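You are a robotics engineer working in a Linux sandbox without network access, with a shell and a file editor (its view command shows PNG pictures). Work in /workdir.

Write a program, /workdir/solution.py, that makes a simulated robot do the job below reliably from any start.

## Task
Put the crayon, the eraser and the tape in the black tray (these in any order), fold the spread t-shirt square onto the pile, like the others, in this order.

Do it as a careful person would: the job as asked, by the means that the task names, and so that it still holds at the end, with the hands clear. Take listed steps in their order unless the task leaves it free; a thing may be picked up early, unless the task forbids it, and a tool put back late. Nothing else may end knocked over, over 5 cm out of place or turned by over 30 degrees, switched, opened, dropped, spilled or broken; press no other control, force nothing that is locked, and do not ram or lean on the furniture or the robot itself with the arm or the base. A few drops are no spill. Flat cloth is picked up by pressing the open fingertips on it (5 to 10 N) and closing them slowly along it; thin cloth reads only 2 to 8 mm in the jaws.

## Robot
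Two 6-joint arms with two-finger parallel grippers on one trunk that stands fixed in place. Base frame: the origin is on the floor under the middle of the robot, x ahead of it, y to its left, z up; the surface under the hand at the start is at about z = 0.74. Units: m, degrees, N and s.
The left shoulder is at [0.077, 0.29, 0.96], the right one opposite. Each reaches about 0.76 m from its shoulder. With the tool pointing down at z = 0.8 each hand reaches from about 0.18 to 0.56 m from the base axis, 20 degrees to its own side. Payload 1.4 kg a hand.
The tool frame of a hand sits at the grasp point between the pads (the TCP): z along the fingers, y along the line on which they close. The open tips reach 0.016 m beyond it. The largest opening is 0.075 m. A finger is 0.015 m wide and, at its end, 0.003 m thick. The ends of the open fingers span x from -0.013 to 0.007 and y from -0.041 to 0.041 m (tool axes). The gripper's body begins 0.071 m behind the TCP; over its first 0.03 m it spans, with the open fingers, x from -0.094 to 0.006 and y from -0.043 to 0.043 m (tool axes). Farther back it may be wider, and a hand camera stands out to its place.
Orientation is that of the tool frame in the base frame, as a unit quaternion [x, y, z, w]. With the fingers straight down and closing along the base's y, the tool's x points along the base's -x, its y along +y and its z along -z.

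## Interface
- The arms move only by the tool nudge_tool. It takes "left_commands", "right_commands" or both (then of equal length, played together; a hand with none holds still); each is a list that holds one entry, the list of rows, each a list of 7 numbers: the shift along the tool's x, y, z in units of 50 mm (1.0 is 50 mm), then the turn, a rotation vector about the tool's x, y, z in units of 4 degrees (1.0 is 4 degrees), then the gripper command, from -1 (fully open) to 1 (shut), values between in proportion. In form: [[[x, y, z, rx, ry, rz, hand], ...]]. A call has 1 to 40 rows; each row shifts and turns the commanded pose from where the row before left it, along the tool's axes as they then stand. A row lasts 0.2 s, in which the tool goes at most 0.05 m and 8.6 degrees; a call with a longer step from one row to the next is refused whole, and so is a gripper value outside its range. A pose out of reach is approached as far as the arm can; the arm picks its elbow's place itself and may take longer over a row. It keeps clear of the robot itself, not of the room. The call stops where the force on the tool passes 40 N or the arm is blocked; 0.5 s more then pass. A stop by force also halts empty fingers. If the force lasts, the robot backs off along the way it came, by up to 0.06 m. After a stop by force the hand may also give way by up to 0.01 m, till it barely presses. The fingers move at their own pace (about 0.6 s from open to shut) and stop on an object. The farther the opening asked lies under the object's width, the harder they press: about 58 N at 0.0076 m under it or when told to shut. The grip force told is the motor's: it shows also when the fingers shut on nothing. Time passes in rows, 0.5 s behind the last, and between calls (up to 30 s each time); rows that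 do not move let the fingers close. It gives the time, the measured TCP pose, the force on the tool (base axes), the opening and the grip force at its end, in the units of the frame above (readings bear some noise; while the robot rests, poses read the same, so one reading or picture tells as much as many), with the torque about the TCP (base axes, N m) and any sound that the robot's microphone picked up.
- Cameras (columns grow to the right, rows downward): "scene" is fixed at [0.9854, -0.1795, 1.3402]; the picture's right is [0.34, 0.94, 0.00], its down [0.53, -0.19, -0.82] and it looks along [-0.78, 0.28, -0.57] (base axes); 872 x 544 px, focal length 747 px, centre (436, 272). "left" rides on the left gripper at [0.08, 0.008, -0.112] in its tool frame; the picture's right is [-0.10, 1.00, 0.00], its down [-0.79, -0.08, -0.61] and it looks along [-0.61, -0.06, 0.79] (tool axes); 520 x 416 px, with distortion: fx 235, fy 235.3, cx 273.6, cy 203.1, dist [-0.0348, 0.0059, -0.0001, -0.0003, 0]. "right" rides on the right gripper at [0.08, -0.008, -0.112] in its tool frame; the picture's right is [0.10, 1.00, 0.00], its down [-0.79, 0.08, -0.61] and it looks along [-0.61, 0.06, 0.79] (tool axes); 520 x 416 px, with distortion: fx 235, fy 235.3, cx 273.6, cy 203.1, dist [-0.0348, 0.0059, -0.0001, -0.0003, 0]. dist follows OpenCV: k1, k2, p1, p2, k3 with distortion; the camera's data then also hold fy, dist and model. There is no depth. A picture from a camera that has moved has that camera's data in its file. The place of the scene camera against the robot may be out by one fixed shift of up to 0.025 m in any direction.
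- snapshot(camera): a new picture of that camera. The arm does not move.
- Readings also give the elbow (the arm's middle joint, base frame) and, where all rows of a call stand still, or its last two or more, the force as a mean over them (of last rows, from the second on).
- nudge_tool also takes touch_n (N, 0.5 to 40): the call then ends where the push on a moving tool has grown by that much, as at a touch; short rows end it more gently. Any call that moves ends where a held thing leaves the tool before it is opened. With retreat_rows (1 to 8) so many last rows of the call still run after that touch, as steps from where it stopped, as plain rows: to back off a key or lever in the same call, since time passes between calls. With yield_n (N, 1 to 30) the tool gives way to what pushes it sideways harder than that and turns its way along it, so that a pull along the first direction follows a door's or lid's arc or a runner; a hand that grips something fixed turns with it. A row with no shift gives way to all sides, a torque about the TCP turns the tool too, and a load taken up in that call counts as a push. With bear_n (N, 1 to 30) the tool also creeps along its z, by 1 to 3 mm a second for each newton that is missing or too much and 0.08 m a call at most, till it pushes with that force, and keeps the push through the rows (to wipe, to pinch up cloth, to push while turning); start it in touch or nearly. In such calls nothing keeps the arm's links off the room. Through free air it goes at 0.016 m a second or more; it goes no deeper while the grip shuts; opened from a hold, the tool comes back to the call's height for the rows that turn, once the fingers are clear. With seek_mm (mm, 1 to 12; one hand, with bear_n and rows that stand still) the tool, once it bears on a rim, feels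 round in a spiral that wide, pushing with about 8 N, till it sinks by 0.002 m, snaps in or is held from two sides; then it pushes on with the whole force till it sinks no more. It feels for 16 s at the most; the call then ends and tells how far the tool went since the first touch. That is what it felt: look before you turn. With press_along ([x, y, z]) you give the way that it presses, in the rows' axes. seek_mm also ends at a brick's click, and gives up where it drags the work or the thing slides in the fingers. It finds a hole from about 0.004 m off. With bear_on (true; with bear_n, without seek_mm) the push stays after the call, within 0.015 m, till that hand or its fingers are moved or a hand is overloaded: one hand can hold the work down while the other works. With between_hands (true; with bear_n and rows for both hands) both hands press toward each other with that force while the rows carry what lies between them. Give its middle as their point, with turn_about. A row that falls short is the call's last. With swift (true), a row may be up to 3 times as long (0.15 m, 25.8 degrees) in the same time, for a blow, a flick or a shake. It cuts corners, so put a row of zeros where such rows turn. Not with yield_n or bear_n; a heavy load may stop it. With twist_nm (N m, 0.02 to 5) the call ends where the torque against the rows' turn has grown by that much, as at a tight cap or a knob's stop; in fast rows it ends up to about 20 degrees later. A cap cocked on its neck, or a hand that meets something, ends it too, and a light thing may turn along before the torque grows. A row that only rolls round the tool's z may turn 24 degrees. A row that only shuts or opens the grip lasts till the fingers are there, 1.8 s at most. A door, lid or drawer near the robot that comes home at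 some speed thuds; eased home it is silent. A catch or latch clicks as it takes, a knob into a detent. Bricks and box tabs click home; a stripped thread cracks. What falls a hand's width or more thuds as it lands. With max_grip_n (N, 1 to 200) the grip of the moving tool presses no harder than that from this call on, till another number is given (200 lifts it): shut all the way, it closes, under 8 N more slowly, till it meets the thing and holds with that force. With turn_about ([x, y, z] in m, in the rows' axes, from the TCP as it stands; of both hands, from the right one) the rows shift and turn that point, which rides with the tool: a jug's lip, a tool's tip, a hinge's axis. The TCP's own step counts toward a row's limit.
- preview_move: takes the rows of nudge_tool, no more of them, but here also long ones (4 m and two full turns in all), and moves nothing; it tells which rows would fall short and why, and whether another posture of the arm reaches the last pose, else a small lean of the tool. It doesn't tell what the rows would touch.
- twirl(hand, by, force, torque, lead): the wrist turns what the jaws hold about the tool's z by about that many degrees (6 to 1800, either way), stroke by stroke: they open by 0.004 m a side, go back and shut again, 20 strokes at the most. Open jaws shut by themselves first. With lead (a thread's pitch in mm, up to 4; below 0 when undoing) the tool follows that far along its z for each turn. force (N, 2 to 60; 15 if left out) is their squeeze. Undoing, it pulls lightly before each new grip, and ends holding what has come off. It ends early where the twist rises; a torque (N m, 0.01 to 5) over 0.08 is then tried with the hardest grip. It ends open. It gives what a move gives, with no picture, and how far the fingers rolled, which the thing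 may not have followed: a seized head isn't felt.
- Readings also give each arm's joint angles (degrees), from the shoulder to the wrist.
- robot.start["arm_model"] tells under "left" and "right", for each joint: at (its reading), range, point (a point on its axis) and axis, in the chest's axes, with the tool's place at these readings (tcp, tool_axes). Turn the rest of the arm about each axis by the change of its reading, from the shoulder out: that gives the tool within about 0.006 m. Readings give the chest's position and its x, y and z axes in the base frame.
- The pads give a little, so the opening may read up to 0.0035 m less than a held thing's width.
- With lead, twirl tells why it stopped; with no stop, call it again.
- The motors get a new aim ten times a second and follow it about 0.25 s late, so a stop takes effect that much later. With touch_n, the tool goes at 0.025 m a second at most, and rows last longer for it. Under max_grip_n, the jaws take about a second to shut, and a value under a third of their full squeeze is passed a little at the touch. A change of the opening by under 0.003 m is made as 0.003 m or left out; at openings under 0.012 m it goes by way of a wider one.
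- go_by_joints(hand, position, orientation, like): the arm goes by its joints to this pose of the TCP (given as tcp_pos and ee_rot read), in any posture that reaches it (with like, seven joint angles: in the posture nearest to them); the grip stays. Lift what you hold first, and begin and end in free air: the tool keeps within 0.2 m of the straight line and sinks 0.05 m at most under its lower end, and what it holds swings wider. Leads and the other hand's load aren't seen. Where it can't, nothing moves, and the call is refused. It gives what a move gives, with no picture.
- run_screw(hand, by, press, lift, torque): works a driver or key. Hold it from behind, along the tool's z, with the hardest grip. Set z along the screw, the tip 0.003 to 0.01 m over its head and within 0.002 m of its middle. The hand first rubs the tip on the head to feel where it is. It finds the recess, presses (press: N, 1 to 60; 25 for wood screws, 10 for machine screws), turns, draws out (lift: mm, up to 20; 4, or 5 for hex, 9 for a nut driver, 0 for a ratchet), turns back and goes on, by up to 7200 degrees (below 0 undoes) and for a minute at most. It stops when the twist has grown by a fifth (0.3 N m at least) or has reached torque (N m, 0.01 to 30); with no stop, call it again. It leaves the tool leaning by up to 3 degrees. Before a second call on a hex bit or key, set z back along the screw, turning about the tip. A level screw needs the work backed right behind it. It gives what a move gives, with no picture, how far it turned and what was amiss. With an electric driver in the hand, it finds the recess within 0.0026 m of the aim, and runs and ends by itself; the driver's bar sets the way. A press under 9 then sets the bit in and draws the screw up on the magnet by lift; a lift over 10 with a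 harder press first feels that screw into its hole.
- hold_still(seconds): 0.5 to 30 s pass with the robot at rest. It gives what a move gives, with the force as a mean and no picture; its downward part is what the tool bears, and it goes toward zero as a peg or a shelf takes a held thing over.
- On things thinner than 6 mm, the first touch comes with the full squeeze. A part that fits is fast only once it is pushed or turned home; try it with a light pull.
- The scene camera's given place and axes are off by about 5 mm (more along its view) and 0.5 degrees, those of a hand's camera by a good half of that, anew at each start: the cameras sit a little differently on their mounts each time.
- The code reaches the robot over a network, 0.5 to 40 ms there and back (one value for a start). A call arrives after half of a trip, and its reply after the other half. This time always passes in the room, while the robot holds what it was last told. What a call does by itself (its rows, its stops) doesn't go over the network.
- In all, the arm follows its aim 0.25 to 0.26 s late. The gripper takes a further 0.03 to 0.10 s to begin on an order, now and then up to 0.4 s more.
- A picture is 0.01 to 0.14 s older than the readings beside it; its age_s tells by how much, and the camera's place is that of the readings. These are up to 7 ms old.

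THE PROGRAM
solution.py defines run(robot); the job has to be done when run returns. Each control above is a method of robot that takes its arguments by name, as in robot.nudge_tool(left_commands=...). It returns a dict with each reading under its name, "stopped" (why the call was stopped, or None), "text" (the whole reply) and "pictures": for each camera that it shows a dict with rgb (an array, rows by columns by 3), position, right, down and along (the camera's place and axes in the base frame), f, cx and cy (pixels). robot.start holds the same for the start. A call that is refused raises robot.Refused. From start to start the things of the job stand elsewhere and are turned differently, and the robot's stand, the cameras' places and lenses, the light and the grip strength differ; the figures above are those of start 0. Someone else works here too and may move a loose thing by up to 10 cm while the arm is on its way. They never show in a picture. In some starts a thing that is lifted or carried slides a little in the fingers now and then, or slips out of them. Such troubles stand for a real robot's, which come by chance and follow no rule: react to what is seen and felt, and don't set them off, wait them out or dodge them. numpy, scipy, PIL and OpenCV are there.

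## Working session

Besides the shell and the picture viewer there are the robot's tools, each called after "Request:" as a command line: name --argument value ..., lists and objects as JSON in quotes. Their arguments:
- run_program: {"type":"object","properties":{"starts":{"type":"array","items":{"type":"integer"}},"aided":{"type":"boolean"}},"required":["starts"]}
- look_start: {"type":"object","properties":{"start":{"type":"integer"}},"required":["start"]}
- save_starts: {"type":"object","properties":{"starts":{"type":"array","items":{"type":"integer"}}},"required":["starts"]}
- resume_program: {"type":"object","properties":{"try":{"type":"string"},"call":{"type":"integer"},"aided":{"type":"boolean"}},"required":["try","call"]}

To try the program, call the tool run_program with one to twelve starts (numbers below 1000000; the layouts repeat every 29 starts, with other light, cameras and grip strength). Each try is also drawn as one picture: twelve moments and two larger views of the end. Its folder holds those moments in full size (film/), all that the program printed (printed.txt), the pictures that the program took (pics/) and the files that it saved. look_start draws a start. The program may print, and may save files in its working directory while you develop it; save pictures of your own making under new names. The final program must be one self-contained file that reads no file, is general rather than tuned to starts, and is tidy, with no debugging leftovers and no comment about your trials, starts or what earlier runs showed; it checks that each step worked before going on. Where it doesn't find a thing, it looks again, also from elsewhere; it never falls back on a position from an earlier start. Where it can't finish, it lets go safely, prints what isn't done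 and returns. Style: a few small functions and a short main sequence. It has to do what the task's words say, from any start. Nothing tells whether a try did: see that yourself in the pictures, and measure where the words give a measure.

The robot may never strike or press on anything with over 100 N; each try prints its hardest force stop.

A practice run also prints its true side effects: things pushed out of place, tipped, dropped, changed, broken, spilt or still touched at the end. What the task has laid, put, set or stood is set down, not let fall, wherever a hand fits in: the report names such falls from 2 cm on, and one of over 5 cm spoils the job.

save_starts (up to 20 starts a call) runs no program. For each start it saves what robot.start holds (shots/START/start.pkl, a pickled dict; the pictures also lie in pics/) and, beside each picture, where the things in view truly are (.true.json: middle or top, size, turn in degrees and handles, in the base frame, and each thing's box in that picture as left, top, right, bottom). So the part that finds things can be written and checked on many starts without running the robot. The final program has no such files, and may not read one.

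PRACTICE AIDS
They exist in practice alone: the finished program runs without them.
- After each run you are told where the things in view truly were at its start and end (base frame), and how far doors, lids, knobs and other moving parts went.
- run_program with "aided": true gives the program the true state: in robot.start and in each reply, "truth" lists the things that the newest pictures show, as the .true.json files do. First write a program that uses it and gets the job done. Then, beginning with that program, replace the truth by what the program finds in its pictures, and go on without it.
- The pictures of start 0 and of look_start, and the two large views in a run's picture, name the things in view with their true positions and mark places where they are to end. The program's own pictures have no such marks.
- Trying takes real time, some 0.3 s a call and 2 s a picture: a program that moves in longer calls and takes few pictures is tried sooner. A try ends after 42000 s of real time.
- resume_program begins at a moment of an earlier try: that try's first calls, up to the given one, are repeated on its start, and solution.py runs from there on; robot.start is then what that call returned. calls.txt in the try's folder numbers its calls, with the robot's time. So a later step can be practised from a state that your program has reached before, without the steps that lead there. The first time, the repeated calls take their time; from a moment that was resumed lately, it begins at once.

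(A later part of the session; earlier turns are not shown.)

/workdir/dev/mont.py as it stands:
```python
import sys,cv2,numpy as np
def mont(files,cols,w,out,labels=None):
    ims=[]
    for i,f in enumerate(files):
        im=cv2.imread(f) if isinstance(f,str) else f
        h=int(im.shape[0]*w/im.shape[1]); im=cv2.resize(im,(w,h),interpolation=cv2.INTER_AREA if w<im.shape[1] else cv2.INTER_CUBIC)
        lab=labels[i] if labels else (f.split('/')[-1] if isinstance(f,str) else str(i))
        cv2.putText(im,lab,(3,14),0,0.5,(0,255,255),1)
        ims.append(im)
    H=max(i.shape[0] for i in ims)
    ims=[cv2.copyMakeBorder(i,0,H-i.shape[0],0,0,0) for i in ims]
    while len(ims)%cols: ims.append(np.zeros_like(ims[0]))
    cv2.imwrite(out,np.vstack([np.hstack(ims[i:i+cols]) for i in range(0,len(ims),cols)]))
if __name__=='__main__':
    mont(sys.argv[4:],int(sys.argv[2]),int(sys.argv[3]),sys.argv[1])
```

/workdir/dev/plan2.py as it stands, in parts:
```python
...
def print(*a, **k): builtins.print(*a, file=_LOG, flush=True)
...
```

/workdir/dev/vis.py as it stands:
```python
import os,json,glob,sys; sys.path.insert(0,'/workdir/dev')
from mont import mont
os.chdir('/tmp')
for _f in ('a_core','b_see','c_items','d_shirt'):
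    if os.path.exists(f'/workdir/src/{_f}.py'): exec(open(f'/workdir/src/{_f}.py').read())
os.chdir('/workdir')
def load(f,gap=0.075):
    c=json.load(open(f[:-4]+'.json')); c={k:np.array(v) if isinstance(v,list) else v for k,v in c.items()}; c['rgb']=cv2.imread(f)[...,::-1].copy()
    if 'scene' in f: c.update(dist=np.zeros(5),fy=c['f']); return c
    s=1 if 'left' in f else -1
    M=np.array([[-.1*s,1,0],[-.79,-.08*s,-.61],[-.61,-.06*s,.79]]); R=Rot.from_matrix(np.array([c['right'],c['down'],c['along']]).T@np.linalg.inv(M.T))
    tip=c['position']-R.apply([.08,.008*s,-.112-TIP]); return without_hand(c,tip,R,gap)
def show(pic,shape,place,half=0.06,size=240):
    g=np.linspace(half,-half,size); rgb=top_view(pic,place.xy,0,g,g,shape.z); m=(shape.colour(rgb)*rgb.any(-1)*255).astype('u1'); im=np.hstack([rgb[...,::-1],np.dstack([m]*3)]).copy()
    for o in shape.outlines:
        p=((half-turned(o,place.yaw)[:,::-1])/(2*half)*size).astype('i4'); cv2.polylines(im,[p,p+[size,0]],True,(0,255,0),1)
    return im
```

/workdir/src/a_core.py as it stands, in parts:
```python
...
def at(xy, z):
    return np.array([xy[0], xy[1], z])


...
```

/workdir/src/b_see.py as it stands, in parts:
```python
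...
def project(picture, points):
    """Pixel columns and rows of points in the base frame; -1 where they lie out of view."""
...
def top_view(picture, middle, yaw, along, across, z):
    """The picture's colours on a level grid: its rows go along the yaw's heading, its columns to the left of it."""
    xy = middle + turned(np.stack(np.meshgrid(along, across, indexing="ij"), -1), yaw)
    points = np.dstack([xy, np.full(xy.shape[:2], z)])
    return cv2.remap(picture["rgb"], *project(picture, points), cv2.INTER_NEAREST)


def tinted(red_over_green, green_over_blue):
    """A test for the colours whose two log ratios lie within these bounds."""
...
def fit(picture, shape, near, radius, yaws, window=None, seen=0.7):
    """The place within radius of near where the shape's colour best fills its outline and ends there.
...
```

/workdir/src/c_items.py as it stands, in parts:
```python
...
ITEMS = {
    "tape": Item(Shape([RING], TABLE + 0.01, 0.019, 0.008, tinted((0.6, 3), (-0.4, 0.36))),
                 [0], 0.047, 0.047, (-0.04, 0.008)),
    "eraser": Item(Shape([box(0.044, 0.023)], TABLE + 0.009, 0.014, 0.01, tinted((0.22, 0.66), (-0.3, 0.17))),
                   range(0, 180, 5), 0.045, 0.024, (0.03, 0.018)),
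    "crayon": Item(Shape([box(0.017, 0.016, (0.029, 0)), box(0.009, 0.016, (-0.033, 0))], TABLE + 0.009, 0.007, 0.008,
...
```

View /workdir/dev/m1.png

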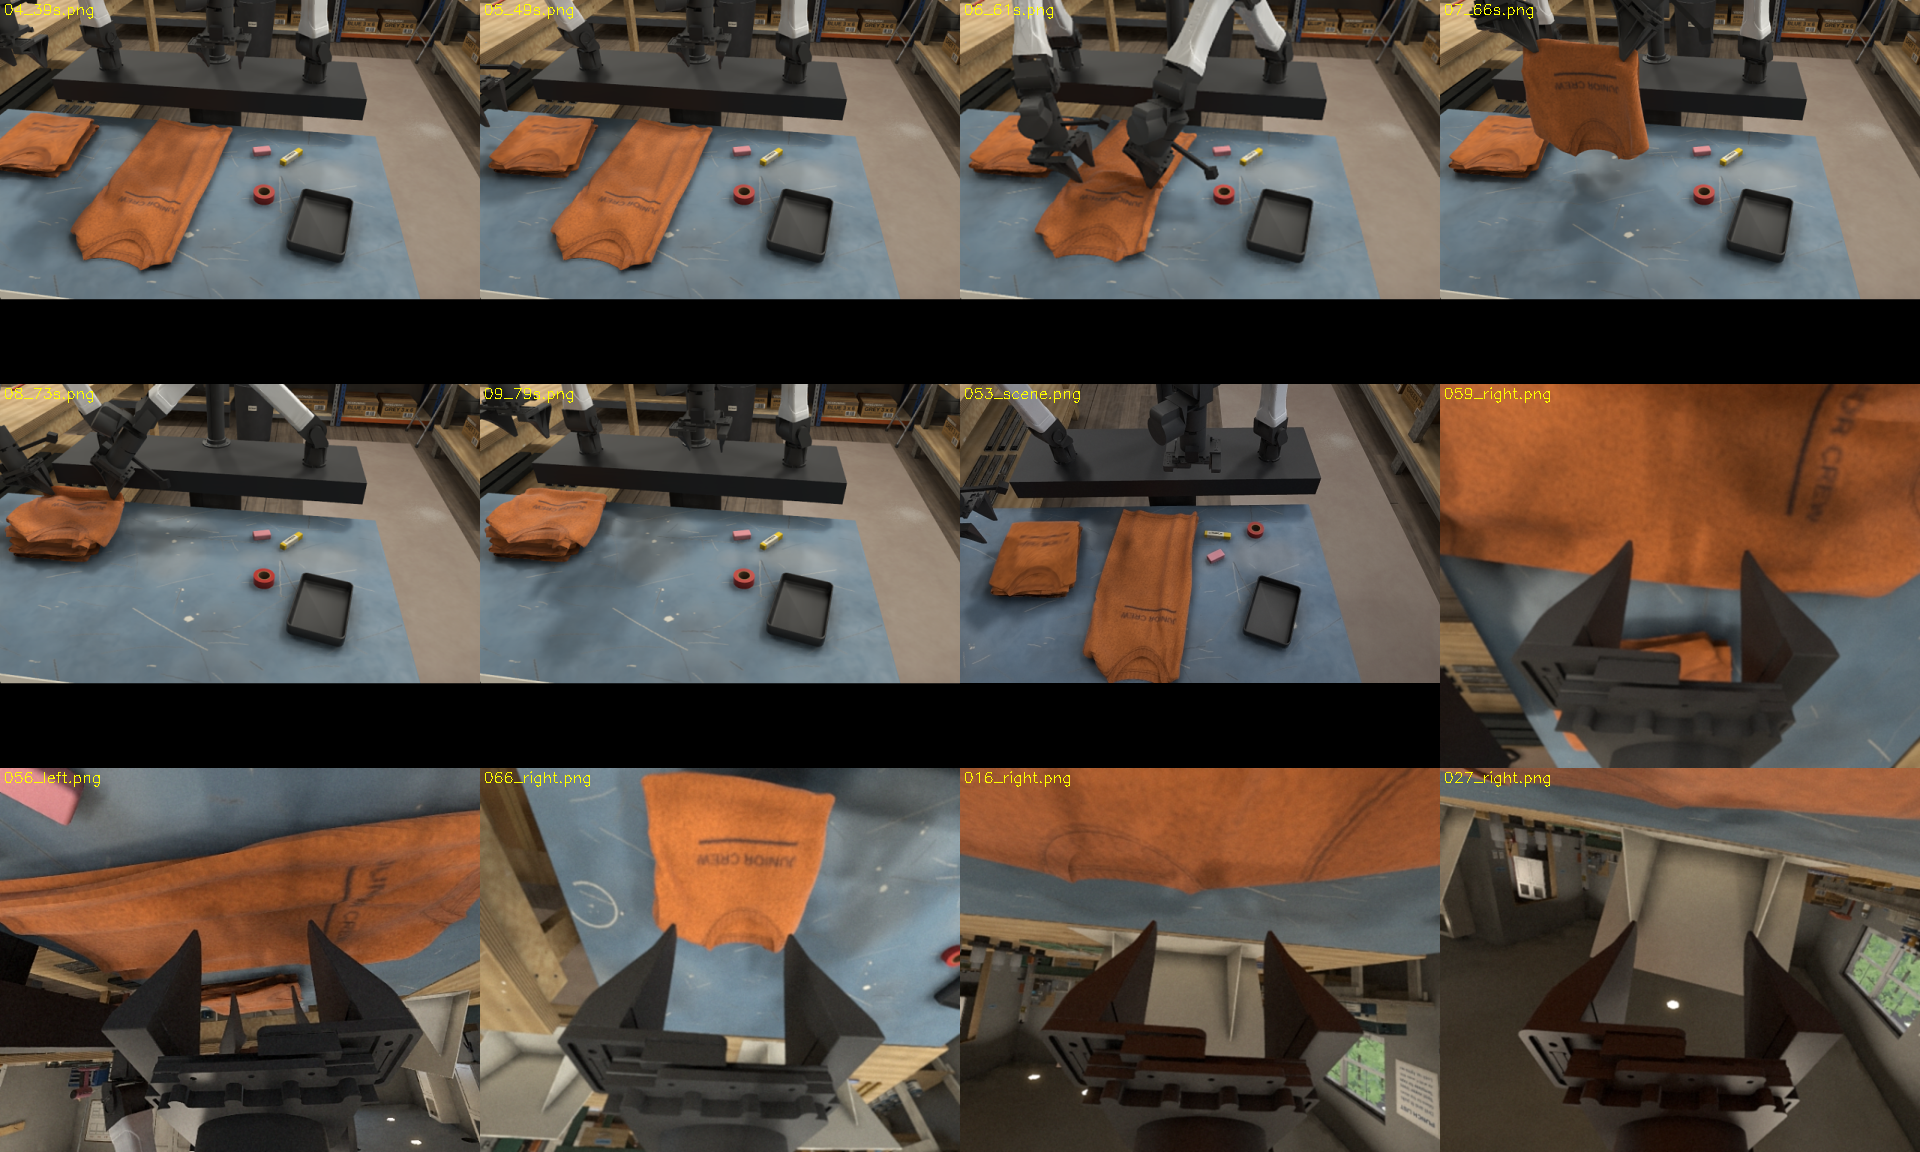

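```bash
cd /workdir; for s in 1 18 3; do echo == $s; grep -nE "^(search|close|tray)|NOTE" runs/015_start$s/log.txt | sed 's/Place(xy=array//g; s/score=//g; s/yaw=//g' | sed -E 's/([0-9]\.[0-9]{3})[0-9]+/\1/g' | grep -v "search tray\|^[0-9]*:tray" | tail -n +5 | head -14 | cut -c1-170; ls runs/015_start$s/pics/*left.png | xargs -n1 basename | cut -c1-3 | tr '\n' ' '; echo; done
```

```text
== 1
23:   NOTE stopped in row 1 (left hand): the force on the tool changed by as much as was asked; the commanded pose now lies on the row's line, as far along as the tool go
32:search eraser [0.4  0.15] ([0.324, 0.214]), 110.0, 0.853)
34:close ([0.324, 0.208]), 110.0, 0.863) Grasp(290.0, pitch=0, back=0)
36:close ([0.328, 0.212]), 115.0, 0.855) Grasp(295.0, pitch=0, back=0)
45:   NOTE stopped in row 5 (left hand): the force on the tool changed by as much as was asked; the commanded pose now lies on the row's line, as far along as the tool go
55:search crayon [0.4  0.15] ([0.4 , 0.15]), 0, 0)
57:search crayon [0.56 0.18] ([0.56, 0.18]), 0, 0)
59:search crayon [0.26 0.12] ([0.184, 0.068]), 260.0, 0.755)
67:search crayon [0.4  0.15] ([0.424, 0.224]), 40.0, 0.013)
69:search crayon [0.56 0.18] ([0.56, 0.18]), 0, 0)
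71:search crayon [0.26 0.12] ([0.186, 0.07 ]), 260.0, 0.734)
79:search crayon [0.4  0.15] ([0.4 , 0.15]), 0, 0)
81:search crayon [0.56 0.18] ([0.56, 0.18]), 0, 0)
83:search crayon [0.26 0.12] ([0.186, 0.068]), 260.0, 0.762)
000 004 008 011 015 018 027 036 040 043 047 050 059 068 072 075 079 082 086 089 093 096 099 103 106 110 113 117 120 124 127 131 134 137 141 144 148 151 154 158 161 164 168 171 174 178 181 184 188 191 194 198 201 204 207 211 214 217 220 224 227 
== 18
33:search eraser [0.4  0.15] ([0.436, 0.08 ]), 45.0, 0.848)
35:close ([0.426, 0.076]), 45.0, 0.848) Grasp(45.0, pitch=10, back=0)
37:close ([0.422, 0.078]), 45.0, 0.853) Grasp(45.0, pitch=10, back=0)
46:   NOTE stopped in row 5 (left hand): the force on the tool changed by as much as was asked; the commanded pose now lies on the row's line, as far along as the tool go
48:   NOTE stopped in row 1 (left hand): the force on the tool changed by as much as was asked; the commanded pose now lies on the row's line, as far along as the tool go
50:   NOTE stopped in row 1 (left hand): the force on the tool changed by as much as was asked; the commanded pose now lies on the row's line, as far along as the tool go
59:search crayon [0.4  0.15] ([0.4 , 0.15]), 0, 0)
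61:search crayon [0.56 0.18] ([0.752, 0.146]), 170.0, 0.493)
63:close ([0.708, 0.12 ]), 85.0, 0.482) None
66:   NOTE stops so far: 1, the hardest at 40 N | stopped in row 1 (left hand): the force on the tool passed its limit at 40 N (the readings are from after the stop); the
68:   NOTE stops so far: 1, the hardest at 40 N | stopped in row 1 (left hand): the force on the tool changed by as much as was asked; the commanded pose now lies on the 
70:   NOTE stops so far: 1, the hardest at 40 N
72:   NOTE stops so far: 1, the hardest at 40 N
74:   NOTE stops so far: 1, the hardest at 40 N
000 004 008 011 015 018 022 030 040 043 047 050 054 062 073 077 080 084 087 097 101 104 108 111 121 124 128 131 135 144 147 151 154 157 168 171 174 178 181 189 192 195 199 202 211 214 217 221 224 233 236 239 242 246 
== 3
38:search eraser [0.4  0.15] ([0.528, 0.33 ]), 90.0, 0.068)
40:search eraser [0.56 0.18] ([0.56 , 0.378]), 5.0, 0.241)
42:search eraser [0.26 0.12] ([0.282, 0.26 ]), 15.0, 0.857)
44:close ([0.284, 0.264]), 15.0, 0.928) Grasp(15.0, pitch=24, back=0)
46:   NOTE left hand out of reach, approached as far as the arm can: row 4 (row 4: the arm would meet the robot's body; short by 0.004 m and 1.0 degrees)
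57:search eraser [0.4  0.15] ([0.376, 0.256]), 20.0, 0.920)
59:close ([0.376, 0.258]), 20.0, 0.932) Grasp(20.0, pitch=24, back=0)
61:close ([0.376, 0.258]), 15.0, 0.931) Grasp(15.0, pitch=24, back=0)
70:   NOTE stopped in row 5 (left hand): the force on the tool changed by as much as was asked; the commanded pose now lies on the row's line, as far along as the tool go
72:   NOTE stopped in row 1 (left hand): the force on the tool changed by as much as was asked; the commanded pose now lies on the row's line, as far along as the tool go
74:   NOTE stopped in row 1 (left hand): the force on the tool changed by as much as was asked; the commanded pose now lies on the row's line, as far along as the tool go
87:search crayon [0.4  0.15] ([0.442, 0.246]), 300.0, 0.790)
89:close ([0.444, 0.25 ]), 295.0, 0.764) Grasp(295.0, pitch=22, back=0)
91:close ([0.486, 0.236]), 215.0, 0.571) Grasp(395.0, pitch=22, back=0)
000 004 008 011 015 018 022 025 033 043 046 050 053 057 060 064 067 070 074 077 081 084 088 091 095 103 114 118 121 125 128 131 135 138 142 151 155 158 161 165 168 171 175 178 188 191 194 197 201 204 207 211 214 223 226 230 233 236 239 243 246 249 258 261 265 268 271 274 277 285 295 298 301 304 
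```

```bash
cd /workdir; python3 dev/mont.py dev/m1.png 4 440 runs/015_start1/pics/{079,082}_left.png runs/015_start18/pics/{084,087}_left.png runs/015_start3/pics/{121,125,128,131}_left.png; sed -n 59,66p runs/015_start1/log.txt | cut -c1-150; sed -n 60,75p runs/015_start18/log.txt | cut -c1-220; sed -n 44,50p runs/015_start3/log.txt | cut -c1-150; sed -n 86,100p runs/015_start3/log.txt | cut -c1-150
```

```text
search crayon [0.26 0.12] Place(xy=array([0.184, 0.068]), yaw=260.0, score=0.7551138730272651)
 t=73.0 l n=4 tip=[0.1838 0.0679 0.8632] err=[-0.2 -0.1  5.2] F=[0.6, 0.7, 2.0] op=0.0749 gf=0.0 w=205 
 t=76.2 l n=8 tip=[0.4535 0.2385 0.9551] err=[ 0.5  0.5 -3.7] F=[-4.9, 0.3, -2.0] op=0.0749 gf=0.0 w=215 
search tray [0.476 0.238] Place(xy=array([0.474, 0.236]), yaw=0.0, score=0.5030843615531921)
 t=78.5 l n=1 tip=[0.4643 0.2366 0.9348] err=[ 0.8  0.6 -4.9] F=[-7.0, 1.7, -2.3] op=0.0749 gf=0.0 w=223 
over tray Place(xy=array([0.474, 0.238]), yaw=0.0, score=0.5092201047738393)
in tray {'tape': Place(xy=array([0.436, 0.248]), yaw=0.0, score=0.8664945514542404), 'eraser': Place(xy=array([0.508, 0.254]), yaw=5.0, score=0.887443
 t=80.8 l n=3 tip=[0.4007 0.1514 0.9591] err=[ 0.7  1.4 -0.9] F=[5.6, -1.2, 2.0] op=0.0749 gf=0.1 w=230 
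 t=72.3 l n=3 tip=[0.5193 0.1802 0.9563] err=[5.  0.2 1.1] F=[-7.8, 1.6, -2.1] op=0.0749 gf=0.0 w=205 
search crayon [0.56 0.18] Place(xy=array([0.752, 0.146]), yaw=170.0, score=0.49395727771520614)
 t=75.4 l n=5 tip=[0.6767 0.1449 0.8297] err=[-6.1 -1.1 -3.8] F=[-8.4, 2.7, 0.8] op=0.0749 gf=0.1 w=215 
close Place(xy=array([0.708, 0.12 ]), yaw=85.0, score=0.48296403497442303) None
 t=77.9 l n=2 tip=[0.7273 0.1198 0.8072] err=[19.3 -0.2 27.2] F=[-5.7, 0.5, 16.1] op=0.0532 gf=0.0 w=235 
 t=79.6 l n=6 tip=[0.7159 0.1241 0.7835] err=[-11.4   4.2  27.5] F=[-13.4, 3.2, -3.8] op=0.0502 gf=0.0 w=250 touch_n
   NOTE stops so far: 1, the hardest at 40 N | stopped in row 1 (left hand): the force on the tool passed its limit at 40 N (the readings are from after the stop); the commanded pose is now the measured one
 t=80.3 l n=4 tip=[0.7198 0.1237 0.7896] err=[-7.5  3.9 33.6] F=[-0.5, 0.1, 0.0] op=0.0441 gf=0.0 w=252 touch_n
   NOTE stops so far: 1, the hardest at 40 N | stopped in row 1 (left hand): the force on the tool changed by as much as was asked; the commanded pose now lies on the row's line, as far along as the tool got
 t=82.9 l n=8 tip=[0.6642 0.129  0.7692] err=[  4.2  -0.6 -20.4] F=[6.6, -0.7, -1.6] op=0.0 gf=8.5 w=259 bear_n,press_along
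   NOTE stops so far: 1, the hardest at 40 N
 t=83.9 l n=2 tip=[0.6599 0.1288 0.8164] err=[-4.3 -0.2 -2.9] F=[-4.7, 1.4, -0.2] op=0.0 gf=7.6 w=261 
   NOTE stops so far: 1, the hardest at 40 N
 t=85.6 l n=6 tip=[0.5082 0.2539 0.9562] err=[ 4.6 -0.1 -1.1] F=[-1.1, 0.3, -0.6] op=0.0749 gf=0.0 w=267 
   NOTE stops so far: 1, the hardest at 40 N
search tray [0.538 0.254] Place(xy=array([0.54 , 0.254]), yaw=160.0, score=0.5174039900302887)
close Place(xy=array([0.284, 0.264]), yaw=15.0, score=0.928505556838743) Grasp(yaw=15.0, pitch=24, back=0)
 t=58.4 l n=4 tip=[0.2715 0.2599 0.786 ] err=[ 0.1 -0.7  4.8] F=[2.7, 0.0, -0.1] op=0.075 gf=0.1 w=156 
   NOTE left hand out of reach, approached as far as the arm can: row 4 (row 4: the arm would meet the robot's body; short by 0.004 m and 1.0 degrees)
 t=61.7 l n=8 tip=[0.5395 0.3417 0.9512] err=[-0.5  3.7  2. ] F=[-7.2, 0.1, -3.2] op=0.075 gf=0.1 w=163 
search tray [0.608 0.338] Place(xy=array([0.606, 0.34 ]), yaw=4.0, score=0.4211066961288452)
 t=64.9 l n=6 tip=[0.4014 0.151  0.9605] err=[1.4 1.  0.5] F=[5.6, -2.8, 1.3] op=0.075 gf=0.1 w=171 
search tray [0.4  0.15] Place(xy=array([0.506, 0.346]), yaw=52.0, score=0.1967714245915413)
 t=110.0 l n=6 tip=[0.4017 0.1501 0.9584] err=[ 1.7  0.1 -1.6] F=[5.6, -1.1, 0.9] op=0.0747 gf=0.1 w=316 
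search crayon [0.4  0.15] Place(xy=array([0.442, 0.246]), yaw=300.0, score=0.7906601233407855)
 t=112.7 l n=4 tip=[0.4414 0.2449 0.8598] err=[-0.6 -1.1  1.8] F=[0.2, -0.5, 1.7] op=0.0747 gf=0.1 w=323 
close Place(xy=array([0.444, 0.25 ]), yaw=295.0, score=0.7645203007330816) Grasp(yaw=295.0, pitch=22, back=0)
 t=116.1 l n=9 tip=[0.4364 0.261  0.7817] err=[-2.5  0.1  0.1] F=[-3.0, -0.1, 0.7] op=0.0747 gf=0.1 w=332 
close Place(xy=array([0.486, 0.236]), yaw=215.0, score=0.5712127302278047) Grasp(yaw=395.0, pitch=22, back=0)
 t=120.3 l n=13 tip=[0.4756 0.2284 0.7831] err=[-0.6 -0.7  1.5] F=[-3.5, 1.5, -1.3] op=0.0747 gf=0.0 w=344 
close Place(xy=array([0.442, 0.254]), yaw=295.0, score=0.7198819494529946) Grasp(yaw=295.0, pitch=22, back=0)
 t=124.7 l n=13 tip=[0.4367 0.2643 0.7832] err=[-0.3 -0.6  1.6] F=[1.9, -0.4, -0.4] op=0.0747 gf=0.0 w=355 
close Place(xy=array([0.484, 0.236]), yaw=225.0, score=0.5652524668614185) Grasp(yaw=405.0, pitch=22, back=0)
 t=129.1 l n=14 tip=[0.4841 0.2346 0.7768] err=[ 0.1 -1.4  0.8] F=[-3.9, 0.6, 1.3] op=0.0403 gf=0.0 w=367 
 t=130.7 l n=3 tip=[0.4819 0.2351 0.7508] err=[-2.1 -0.9  1.8] F=[0.4, -1.0, 1.6] op=0.0403 gf=0.1 w=371 touch_n
 t=133.6 l n=1 tip=[0.483  0.2356 0.7503] err=[-1.  -0.4  1.3] F=[-0.1, 0.3, 1.4] op=0.0 gf=25.6 w=378 max_grip_n
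 t=134.5 l n=1 tip=[0.483  0.2356 0.7503] err=[-1.  -0.4  1.3] F=[-0.9, 0.7, 0.7] op=0.04 gf=0.0 w=381 
 t=135.4 l n=2 tip=[0.4824 0.2358 0.7923] err=[-1.6 -0.2 -1.7] F=[-0.6, 0.5, -3.0] op=0.04 gf=0.0 w=383 
```

View /workdir/dev/m1.png

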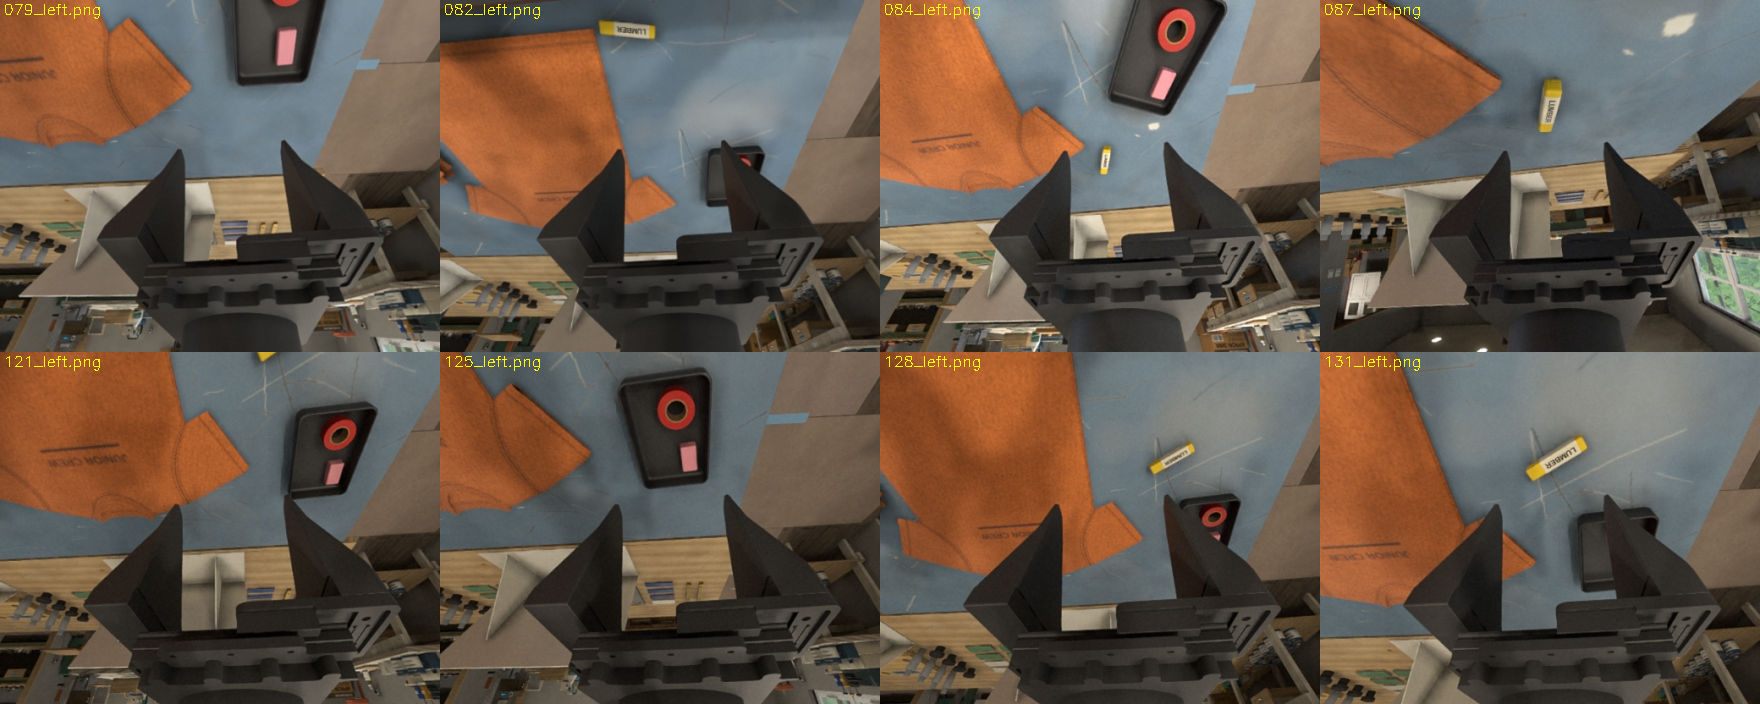

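```bash
cd /workdir; cat > dev/t9.py <<'E'
exec(open('/workdir/dev/vis.py').read())
ims=[];it=ITEMS['crayon']
for s,n,xy,y0 in ((1,'086',(.184,.068),260),(18,'087',(.752,.146),170),(3,'135',(.444,.25),295)):
    f=f'runs/015_start{s}/pics/{n}_left.png'; pic=load(f)
    for seen in (.7,.4): p=fit(pic,it.shape,np.array(xy),.06,y0+np.arange(-20,21,5),None,seen); print(s,seen,p)
    ims+= [cv2.imread(f),show(pic,it.shape,p,.07,300)]
mont(ims,2,520,'dev/m1.png',['']*6)
E
python3 dev/t9.py; grep -h crayon -A0 runs/015_start1/printed.txt | head -2; python3 - <<'E'
import json,glob
for s in (1,18):
    for f in glob.glob(f'/workdir/shots/{s}/pics/*.true.json'):
        for t in json.load(open(f))['things']:
            if t['name']=='crayon': print(s,t)
E
```

```text
1 0.7 Place(xy=array([0.184, 0.068]), yaw=0, score=0)
1 0.4 Place(xy=array([0.184, 0.068]), yaw=0, score=0)
18 0.7 Place(xy=array([0.738, 0.148]), yaw=180.0, score=np.float64(0.4315954134799912))
18 0.4 Place(xy=array([0.738, 0.148]), yaw=180.0, score=np.float64(0.4315954134799912))
3 0.7 Place(xy=array([0.446, 0.25 ]), yaw=295.0, score=np.float64(0.5523055234154065))
3 0.4 Place(xy=array([0.446, 0.25 ]), yaw=295.0, score=np.float64(0.5523055234154065))
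FAILED crayon could not be put in the tray
1 {'name': 'crayon', 'centre': [0.198, 0.061, 0.748], 'size': [0.075, 0.016, 0.016], 'yaw': -98.0, 'tilt': 0, 'foot_top_z': [0.74, 0.756], 'box': [480, 206, 511, 247]}
1 {'name': 'crayon', 'centre': [0.198, 0.061, 0.748], 'size': [0.075, 0.016, 0.016], 'yaw': -98.0, 'tilt': 0, 'foot_top_z': [0.74, 0.756], 'box': [359, 38, 417, 64]}
1 {'name': 'crayon', 'centre': [0.198, 0.061, 0.748], 'size': [0.075, 0.016, 0.016], 'yaw': -98.0, 'tilt': 0, 'foot_top_z': [0.74, 0.756]}
18 {'name': 'crayon', 'centre': [0.716, 0.148, 0.748], 'size': [0.075, 0.016, 0.016], 'yaw': -14.0, 'tilt': 0, 'foot_top_z': [0.74, 0.756], 'box': [648, 358, 710, 410]}
18 {'name': 'crayon', 'centre': [0.716, 0.148, 0.748], 'size': [0.075, 0.016, 0.016], 'yaw': -14.0, 'tilt': 0, 'foot_top_z': [0.74, 0.756]}
18 {'name': 'crayon', 'centre': [0.716, 0.148, 0.748], 'size': [0.075, 0.016, 0.016], 'yaw': -14.0, 'tilt': 0, 'foot_top_z': [0.74, 0.756], 'box': [296, 266, 305, 277]}
```

View /workdir/dev/m1.png

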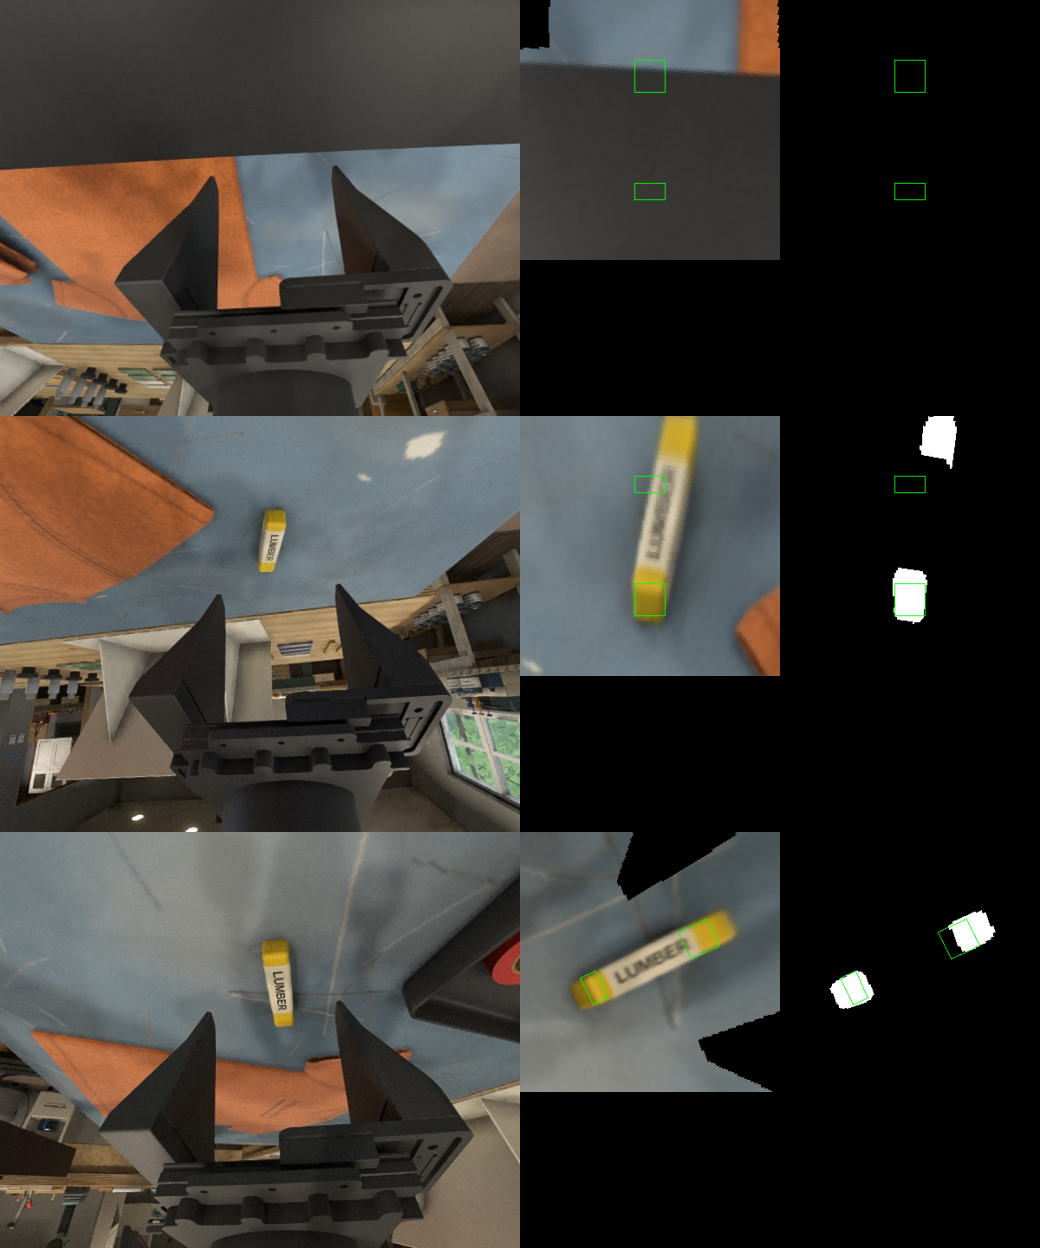

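```bash
cd /workdir; cat > dev/t9.py <<'E'
exec(open('/workdir/dev/vis.py').read())
import re
def T(s):
    d={}
    for f in glob.glob(f'/workdir/shots/{s}/pics/*.true.json'):
        for t in json.load(open(f))['things']:
            if t['name'] in ITEMS: d[t['name']]=np.array(t['centre'][:2])
    return d
for run,s in (('015',18),('015',3),('015',2),('015',25),('013',12),('013',22),('012',17)):
    tr=T(s)
    for f in sorted(glob.glob(f'runs/{run}_start{s}/pics/*left.png'))[:36]:
        pic=load(f)
        if pic['position'][2]>1.0: continue
        for name,xy in tr.items():
            u,v=project(pic,at(xy,.75))
            if not(150<u<400 and 40<v<230): continue
            it=ITEMS[name]; R=[fit(pic,it.shape._replace(z=it.shape.z+dz),xy,.06,it.yaws if name!='crayon' else range(0,360,5)) for dz in (-.01,0,.01,.02,.03)]
            if max(r.score for r in R)>.4: print(s,f[-12:-9],name[:3],'h%.2f'%(pic['position'][2]-.74),' '.join('%3.0f,%3.0f:%.2f |'%(*((r.xy-xy)*1000),r.score) for r in R))
E
python3 dev/t9.py
```

```text
18 018 cra h0.22  50, -2:0.47 |  32, -6:0.40 |  16, -8:0.38 |  54,-38:0.39 |  36,-40:0.40 |
18 018 tap h0.22  22,-12:0.89 |  16,-10:0.84 |   8,-10:0.68 |   2, -8:0.50 |   2, -4:0.41 |
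18 022 tap h0.14  18,-16:0.75 |   8,-10:0.87 |   0, -4:0.54 | -12,  4:0.35 | -10, -4:0.30 |
18 050 era h0.24  10,-10:0.90 |   8, -8:0.86 |   4, -8:0.82 |   2, -6:0.72 |   0, -6:0.65 |
18 054 era h0.15   8, -2:0.92 |   2, -8:0.84 |  -2,-10:0.76 |  -6,-12:0.62 | -10,-14:0.48 |
18 087 cra h0.14 -20,  0:0.54 |  -6,-28:0.52 | -46,  0:0.43 |   2, -6:0.51 | -14, -4:0.47 |
18 111 cra h0.14  10, 24:0.54 |  -8,-32:0.52 |  16, -8:0.44 |   4, -6:0.49 | -10, -6:0.48 |
18 135 cra h0.14  10, 24:0.56 |  -6,-32:0.51 |  28,-10:0.46 |   4, -6:0.52 | -10, -6:0.49 |
18 157 cra h0.14  12, 26:0.55 |  -4, 26:0.52 | -16, 26:0.46 |   0, -6:0.49 | -16, -4:0.46 |
3 022 tap h0.24   6, -4:0.89 |   2, -2:0.85 |  -2, -2:0.76 |  -4, -2:0.59 |  -6, -2:0.47 |
3 025 tap h0.15  12, -8:0.68 |   2, -4:0.86 |  -2, -2:0.69 | -16,  2:0.46 | -10,  2:0.33 |
3 067 era h0.24   2, -6:0.92 |   0, -4:0.93 |  -4, -4:0.89 |  -6, -4:0.83 |  -8, -4:0.69 |
3 070 era h0.13  60,-22:0.07 |  60,-22:0.27 |  60,-20:0.53 |  58,-18:0.77 |  44,-18:0.61 |
3 091 cra h0.24   8, -6:0.68 |   0, -6:0.74 |  -6, -4:0.73 | -12, -4:0.68 | -14,-54:0.60 |
3 131 cra h0.24   2, -4:0.74 |  -2, -4:0.80 |  -4, -2:0.75 |  18,-52:0.67 |  22,-46:0.60 |
3 135 cra h0.13  -2,-60:0.69 |  40,-18:0.56 |  -2,  6:0.64 |  -6, 16:0.53 | -14, 30:0.39 |
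3 138 cra h0.13  24,  8:0.64 |  -2,  0:0.74 | -20,-48:0.73 | -20,-58:0.59 |   4,-16:0.44 |
3 142 cra h0.13  -6,-50:0.60 |  40,-16:0.55 |  -2,  6:0.63 |  -6, 16:0.53 | -10, 24:0.38 |
2 018 era h0.24  -4,  2:0.93 |  -4,  2:0.92 |  -6,  4:0.83 |  -6,  4:0.74 |  -6,  4:0.66 |
2 018 tap h0.24   2,  2:0.92 |  -2,  2:0.80 |  -4,  2:0.61 |  -6,  4:0.48 | -22,  4:0.37 |
2 022 era h0.15   0, -6:0.96 |  -2,  0:0.84 |  -2,  6:0.73 |  -4,  8:0.58 |  -2, 14:0.48 |
2 022 tap h0.15   8, -6:0.83 |   0,  0:0.74 |  -2,  2:0.48 |  -6,  6:0.36 | -10, 12:0.29 |
2 050 era h0.24   2,  2:0.90 |  -2,  2:0.87 |  -6,  4:0.81 | -10,  2:0.71 | -14,  2:0.62 |
2 054 era h0.12   0, -6:0.94 |   0,  4:0.77 |   0, 10:0.61 |   2, 20:0.48 |   4, 28:0.35 |
2 084 cra h0.24  -2,  0:0.76 |  -6,  2:0.75 | -10,  2:0.71 |  14,-46:0.60 |  16,-36:0.54 |
2 088 cra h0.10   0, -6:0.60 |  -4,  6:0.57 |  -8, 16:0.43 | -10, 30:0.30 | -18, 46:0.20 |
25 015 tap h0.24   8, -4:0.90 |   2, -4:0.78 |   0, -4:0.63 |  -2, -2:0.49 |  -4, -6:0.42 |
25 018 tap h0.16   8,-10:0.87 |   4, -6:0.81 |  -2,  0:0.56 | -12,  4:0.41 | -18,  8:0.34 |
25 047 era h0.24   4, -4:0.91 |   0, -4:0.87 |  -4, -4:0.77 |  -6, -2:0.69 | -10, -4:0.60 |
25 051 era h0.13   6,  0:0.93 |  -2, -4:0.85 |  -8, -6:0.65 | -14,-10:0.54 | -20,-14:0.43 |
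25 088 cra h0.24   2, -6:0.74 |  -2, -4:0.72 |  -4, -4:0.65 |  -8, -2:0.54 |   4,-46:0.53 |
25 092 cra h0.15 -42,-54:0.61 |   0,-12:0.65 |   2, -4:0.56 |   8,  8:0.45 |  10, 18:0.36 |
12 018 cra h0.20  -6,-16:0.70 | -38,-26:0.67 |  -4, -8:0.58 |  -4, -4:0.50 | -40,-16:0.45 |
12 018 tap h0.20  -2,-16:0.88 |  -6,-12:0.79 |  -8, -8:0.63 | -16,  0:0.47 | -22,  6:0.36 |
12 022 cra h0.15  10,-58:0.69 |  -6,-12:0.63 | -40,-22:0.54 | -42,-18:0.45 | -42,-20:0.37 |
12 022 tap h0.15  -2,-18:0.80 |  -8,-12:0.70 | -16, -4:0.49 |  -8, -4:0.37 | -10,  2:0.31 |
12 049 cra h0.18  -8,-12:0.70 | -16,-12:0.75 | -28,-12:0.67 | -36,-12:0.55 | -24,-24:0.44 |
12 049 era h0.18   2,-18:0.90 |  -6,-16:0.83 | -10,-16:0.77 | -26,-14:0.65 | -22,-14:0.56 |
12 052 cra h0.13 -32,-24:0.65 | -42,-24:0.69 | -46,-14:0.63 | -54,-14:0.56 | -34,-28:0.41 |
12 052 era h0.13   4,-14:0.91 |  -6,-16:0.82 | -18,-16:0.70 | -18,-14:0.56 | -32, -2:0.45 |
12 103 cra h0.19 -10,-14:0.59 |  -6, -8:0.62 |  -4, -2:0.57 |   0,  4:0.50 |   4, 18:0.41 |
12 107 cra h0.14 -50,-46:0.54 |  -6, -6:0.57 |  -4,  0:0.47 |   0, 18:0.39 |   4, 26:0.32 |
22 015 tap h0.18  16,-28:0.63 |   8,-18:0.79 |   2,-12:0.75 |  -4, -4:0.49 |  -6, -2:0.36 |
22 018 tap h0.13  16,-36:0.42 |   6,-22:0.70 |  -2,-12:0.67 |  -6, -6:0.44 |  -8,  0:0.28 |
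22 049 cra h0.21 -10, 26:0.46 | -36, 28:0.46 | -28, 30:0.44 | -12, 38:0.41 |  -2, 40:0.39 |
22 049 era h0.21  -2,-20:0.89 |   0,-16:0.91 |   4,-10:0.85 |   6, -6:0.76 |   8, -2:0.66 |
22 052 cra h0.17 -54,-14:0.63 |  10,  4:0.58 | -32, -4:0.56 | -22,  0:0.47 | -14,  4:0.41 |
22 052 era h0.17  -4,-18:0.91 |  -2,-14:0.89 |   2, -8:0.81 |   4, -2:0.70 |   4, -2:0.57 |
22 071 cra h0.21 -50,-14:0.62 | -40,-10:0.63 | -32, -6:0.64 | -24, -2:0.56 |  30, -4:0.49 |
22 071 era h0.21   0,-18:0.89 |   2,-14:0.90 |   4, -8:0.84 |   6, -4:0.76 |   6, -2:0.66 |
22 075 cra h0.17  -8, 24:0.42 | -34, 30:0.42 | -24, 34:0.39 |  -4, 40:0.35 |  -2, 40:0.33 |
22 075 era h0.17  -4,-18:0.91 |  -2,-14:0.91 |   2, -8:0.79 |   4, -2:0.64 |   6, -2:0.56 |
22 114 cra h0.21   4,-16:0.71 |   2,-12:0.75 |   0,-10:0.71 |  -2, -6:0.62 | -48, 30:0.58 |
22 117 cra h0.17   2,-16:0.65 |  -2,-14:0.73 | -52, 22:0.66 | -56, 18:0.55 | -30,-18:0.46 |
17 009 tap h0.20   6,  2:0.90 |   2,  6:0.87 |  -2,  8:0.68 |  -2,  8:0.51 |  -4, 10:0.42 |
17 011 tap h0.16   8,  0:0.80 |   4,  4:0.87 |   0,  8:0.68 |   0,  8:0.49 |  -4, 10:0.37 |
17 032 cra h0.20  -4,  2:0.71 |  -2,  8:0.82 |   0, 16:0.74 |   2, 24:0.58 | -46, 50:0.44 |
17 032 era h0.20   2,  4:0.93 |   0,  8:0.88 |  -2, 12:0.81 |  -4, 16:0.73 |  -4, 16:0.60 |
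17 034 cra h0.17 -46,-20:0.51 | -44,-10:0.54 |  -4, 44:0.55 |   4, 50:0.52 | -42, 46:0.44 |
17 034 era h0.17   4,  2:0.91 |   2,  6:0.92 |   0, 12:0.79 |   0, 14:0.67 |   0, 14:0.54 |
17 056 cra h0.20   8,  6:0.69 |   4,  8:0.69 |   0,  8:0.65 |  -8, 36:0.56 |  -8, 30:0.50 |
17 058 cra h0.17   4, 30:0.66 | -52, 26:0.67 | -50, 34:0.69 | -50, 40:0.56 | -50, 44:0.52 |
17 060 cra h0.16 -34,-12:0.61 | -40,-10:0.60 | -42,-10:0.62 | -48, -6:0.60 | -52, -6:0.49 |
17 062 cra h0.16 -50, 20:0.68 |   6, 18:0.69 | -48, 32:0.69 | -50, 34:0.67 |   8, 30:0.55 |
17 076 cra h0.20   8,  6:0.68 |   2,  8:0.66 |   0, 10:0.63 |  -4, 10:0.57 | -12, 38:0.48 |
17 078 cra h0.17   4, 30:0.65 |   4,  8:0.67 | -54, 24:0.66 | -52, 36:0.59 | -52, 42:0.52 |
```

```bash
cd /workdir; cat > dev/t11.py <<'E'
exec(open('/workdir/dev/vis.py').read())
def T(s):
    d={}
    for f in glob.glob(f'/workdir/shots/{s}/pics/*.true.json'):
        for t in json.load(open(f))['things']: d[t['name']]=t
    return d
YEL=tinted((-0.1, 0.36), (0.55, 3))
def crayon_colour(rgb):
    r, g, b = np.moveaxis(np.log(rgb + 3.0), -1, 0)
    warm = (r - b) - np.percentile((r - b)[rgb.any(-1)], 25) if rgb.any() else 0*r
    return np.maximum(YEL(rgb), 0.6 * ((warm > W) & (r - g < 0.3)))
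if __name__=='__main__':
  rows=[]
  for s in range(40):
    t=T(s).get('crayon'); f=f'shots/{s}/pics/000_left.png'
    if not t: continue
    pic=load(f); xy=np.array(t['centre'][:2]); u,v=project(pic,at(xy,.75))
    if not(30<u<490 and 20<v<200): continue
    p=fit(pic,ITEMS['crayon'].shape,xy,.02,[t['yaw'],t['yaw']+180])
    if p.score<.5: continue
    lab=top_view(pic,p.xy,p.yaw,np.arange(-.02,.012,.002),np.arange(-.005,.0051,.002),.755).reshape(-1,3)
    tab=top_view(pic,p.xy,p.yaw,np.arange(-.04,.04,.004),np.r_[-.03:-.02:.004,.02:.03:.004],.74).reshape(-1,3)
    L=lambda a:np.log(a+3.0); q=lambda a:'rg %5.2f gb %5.2f lum %3d'%(np.median(L(a)[:,0]-L(a)[:,1]),np.median(L(a)[:,1]-L(a)[:,2]),np.median(a.mean(1)))
    print(s,'label',q(lab),'| table',q(tab))
E
python3 dev/t11.py
```

```text
0 label rg  0.04 gb  0.12 lum 222 | table rg  0.01 gb -0.01 lum 186
2 label rg  0.06 gb  0.17 lum 187 | table rg -0.03 gb  0.01 lum 154
3 label rg  0.08 gb  0.19 lum 145 | table rg -0.04 gb  0.02 lum 103
4 label rg  0.04 gb  0.17 lum 138 | table rg -0.17 gb -0.06 lum  98
5 label rg  0.07 gb  0.12 lum 143 | table rg -0.13 gb -0.11 lum 100
6 label rg  0.02 gb  0.13 lum 194 | table rg -0.05 gb  0.01 lum 149
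7 label rg  0.08 gb  0.17 lum 140 | table rg -0.12 gb -0.06 lum  95
8 label rg  0.07 gb  0.16 lum 129 | table rg -0.13 gb -0.06 lum  94
9 label rg  0.07 gb  0.20 lum 137 | table rg -0.13 gb -0.03 lum  91
10 label rg  0.10 gb  0.21 lum 131 | table rg -0.10 gb -0.02 lum  88
11 label rg  0.06 gb  0.18 lum 155 | table rg -0.14 gb -0.04 lum 106
12 label rg  0.07 gb  0.10 lum 131 | table rg -0.09 gb -0.11 lum  93
13 label rg  0.07 gb  0.14 lum 142 | table rg -0.14 gb -0.09 lum 108
14 label rg  0.02 gb  0.14 lum 213 | table rg -0.15 gb -0.06 lum 151
15 label rg  0.09 gb  0.20 lum 166 | table rg -0.04 gb  0.03 lum 122
17 label rg  0.07 gb  0.19 lum 181 | table rg -0.09 gb  0.00 lum 125
19 label rg  0.04 gb  0.17 lum 157 | table rg -0.15 gb -0.06 lum  97
20 label rg  0.07 gb  0.16 lum 154 | table rg -0.11 gb -0.06 lum 107
21 label rg  0.06 gb  0.16 lum 117 | table rg -0.15 gb -0.08 lum  84
23 label rg  0.11 gb  0.21 lum 167 | table rg -0.04 gb  0.01 lum 105
24 label rg  0.04 gb  0.14 lum 184 | table rg -0.11 gb -0.05 lum 137
25 label rg  0.05 gb  0.13 lum 127 | table rg -0.15 gb -0.11 lum  87
26 label rg  0.07 gb  0.18 lum 192 | table rg -0.08 gb -0.01 lum 131
27 label rg  0.08 gb  0.20 lum 174 | table rg -0.11 gb -0.03 lum 127
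28 label rg  0.02 gb  0.09 lum 128 | table rg -0.18 gb -0.14 lum  94
29 label rg  0.06 gb  0.21 lum 154 | table rg -0.04 gb  0.05 lum 118
30 label rg  0.05 gb  0.20 lum 122 | table rg -0.02 gb  0.00 lum  54
31 label rg  0.09 gb  0.19 lum 160 | table rg -0.01 gb  0.03 lum 127
32 label rg  0.09 gb  0.21 lum 159 | table rg -0.02 gb  0.03 lum 111
33 label rg  0.10 gb  0.22 lum 120 | table rg -0.10 gb -0.02 lum  74
34 label rg  0.10 gb  0.18 lum 148 | table rg -0.10 gb -0.04 lum 104
35 label rg  0.05 gb  0.14 lum 154 | table rg -0.07 gb -0.04 lum 114
36 label rg  0.09 gb  0.19 lum 139 | table rg -0.10 gb -0.03 lum 103
38 label rg  0.00 gb  0.00 lum   0 | table rg -0.06 gb -0.01 lum  79
```

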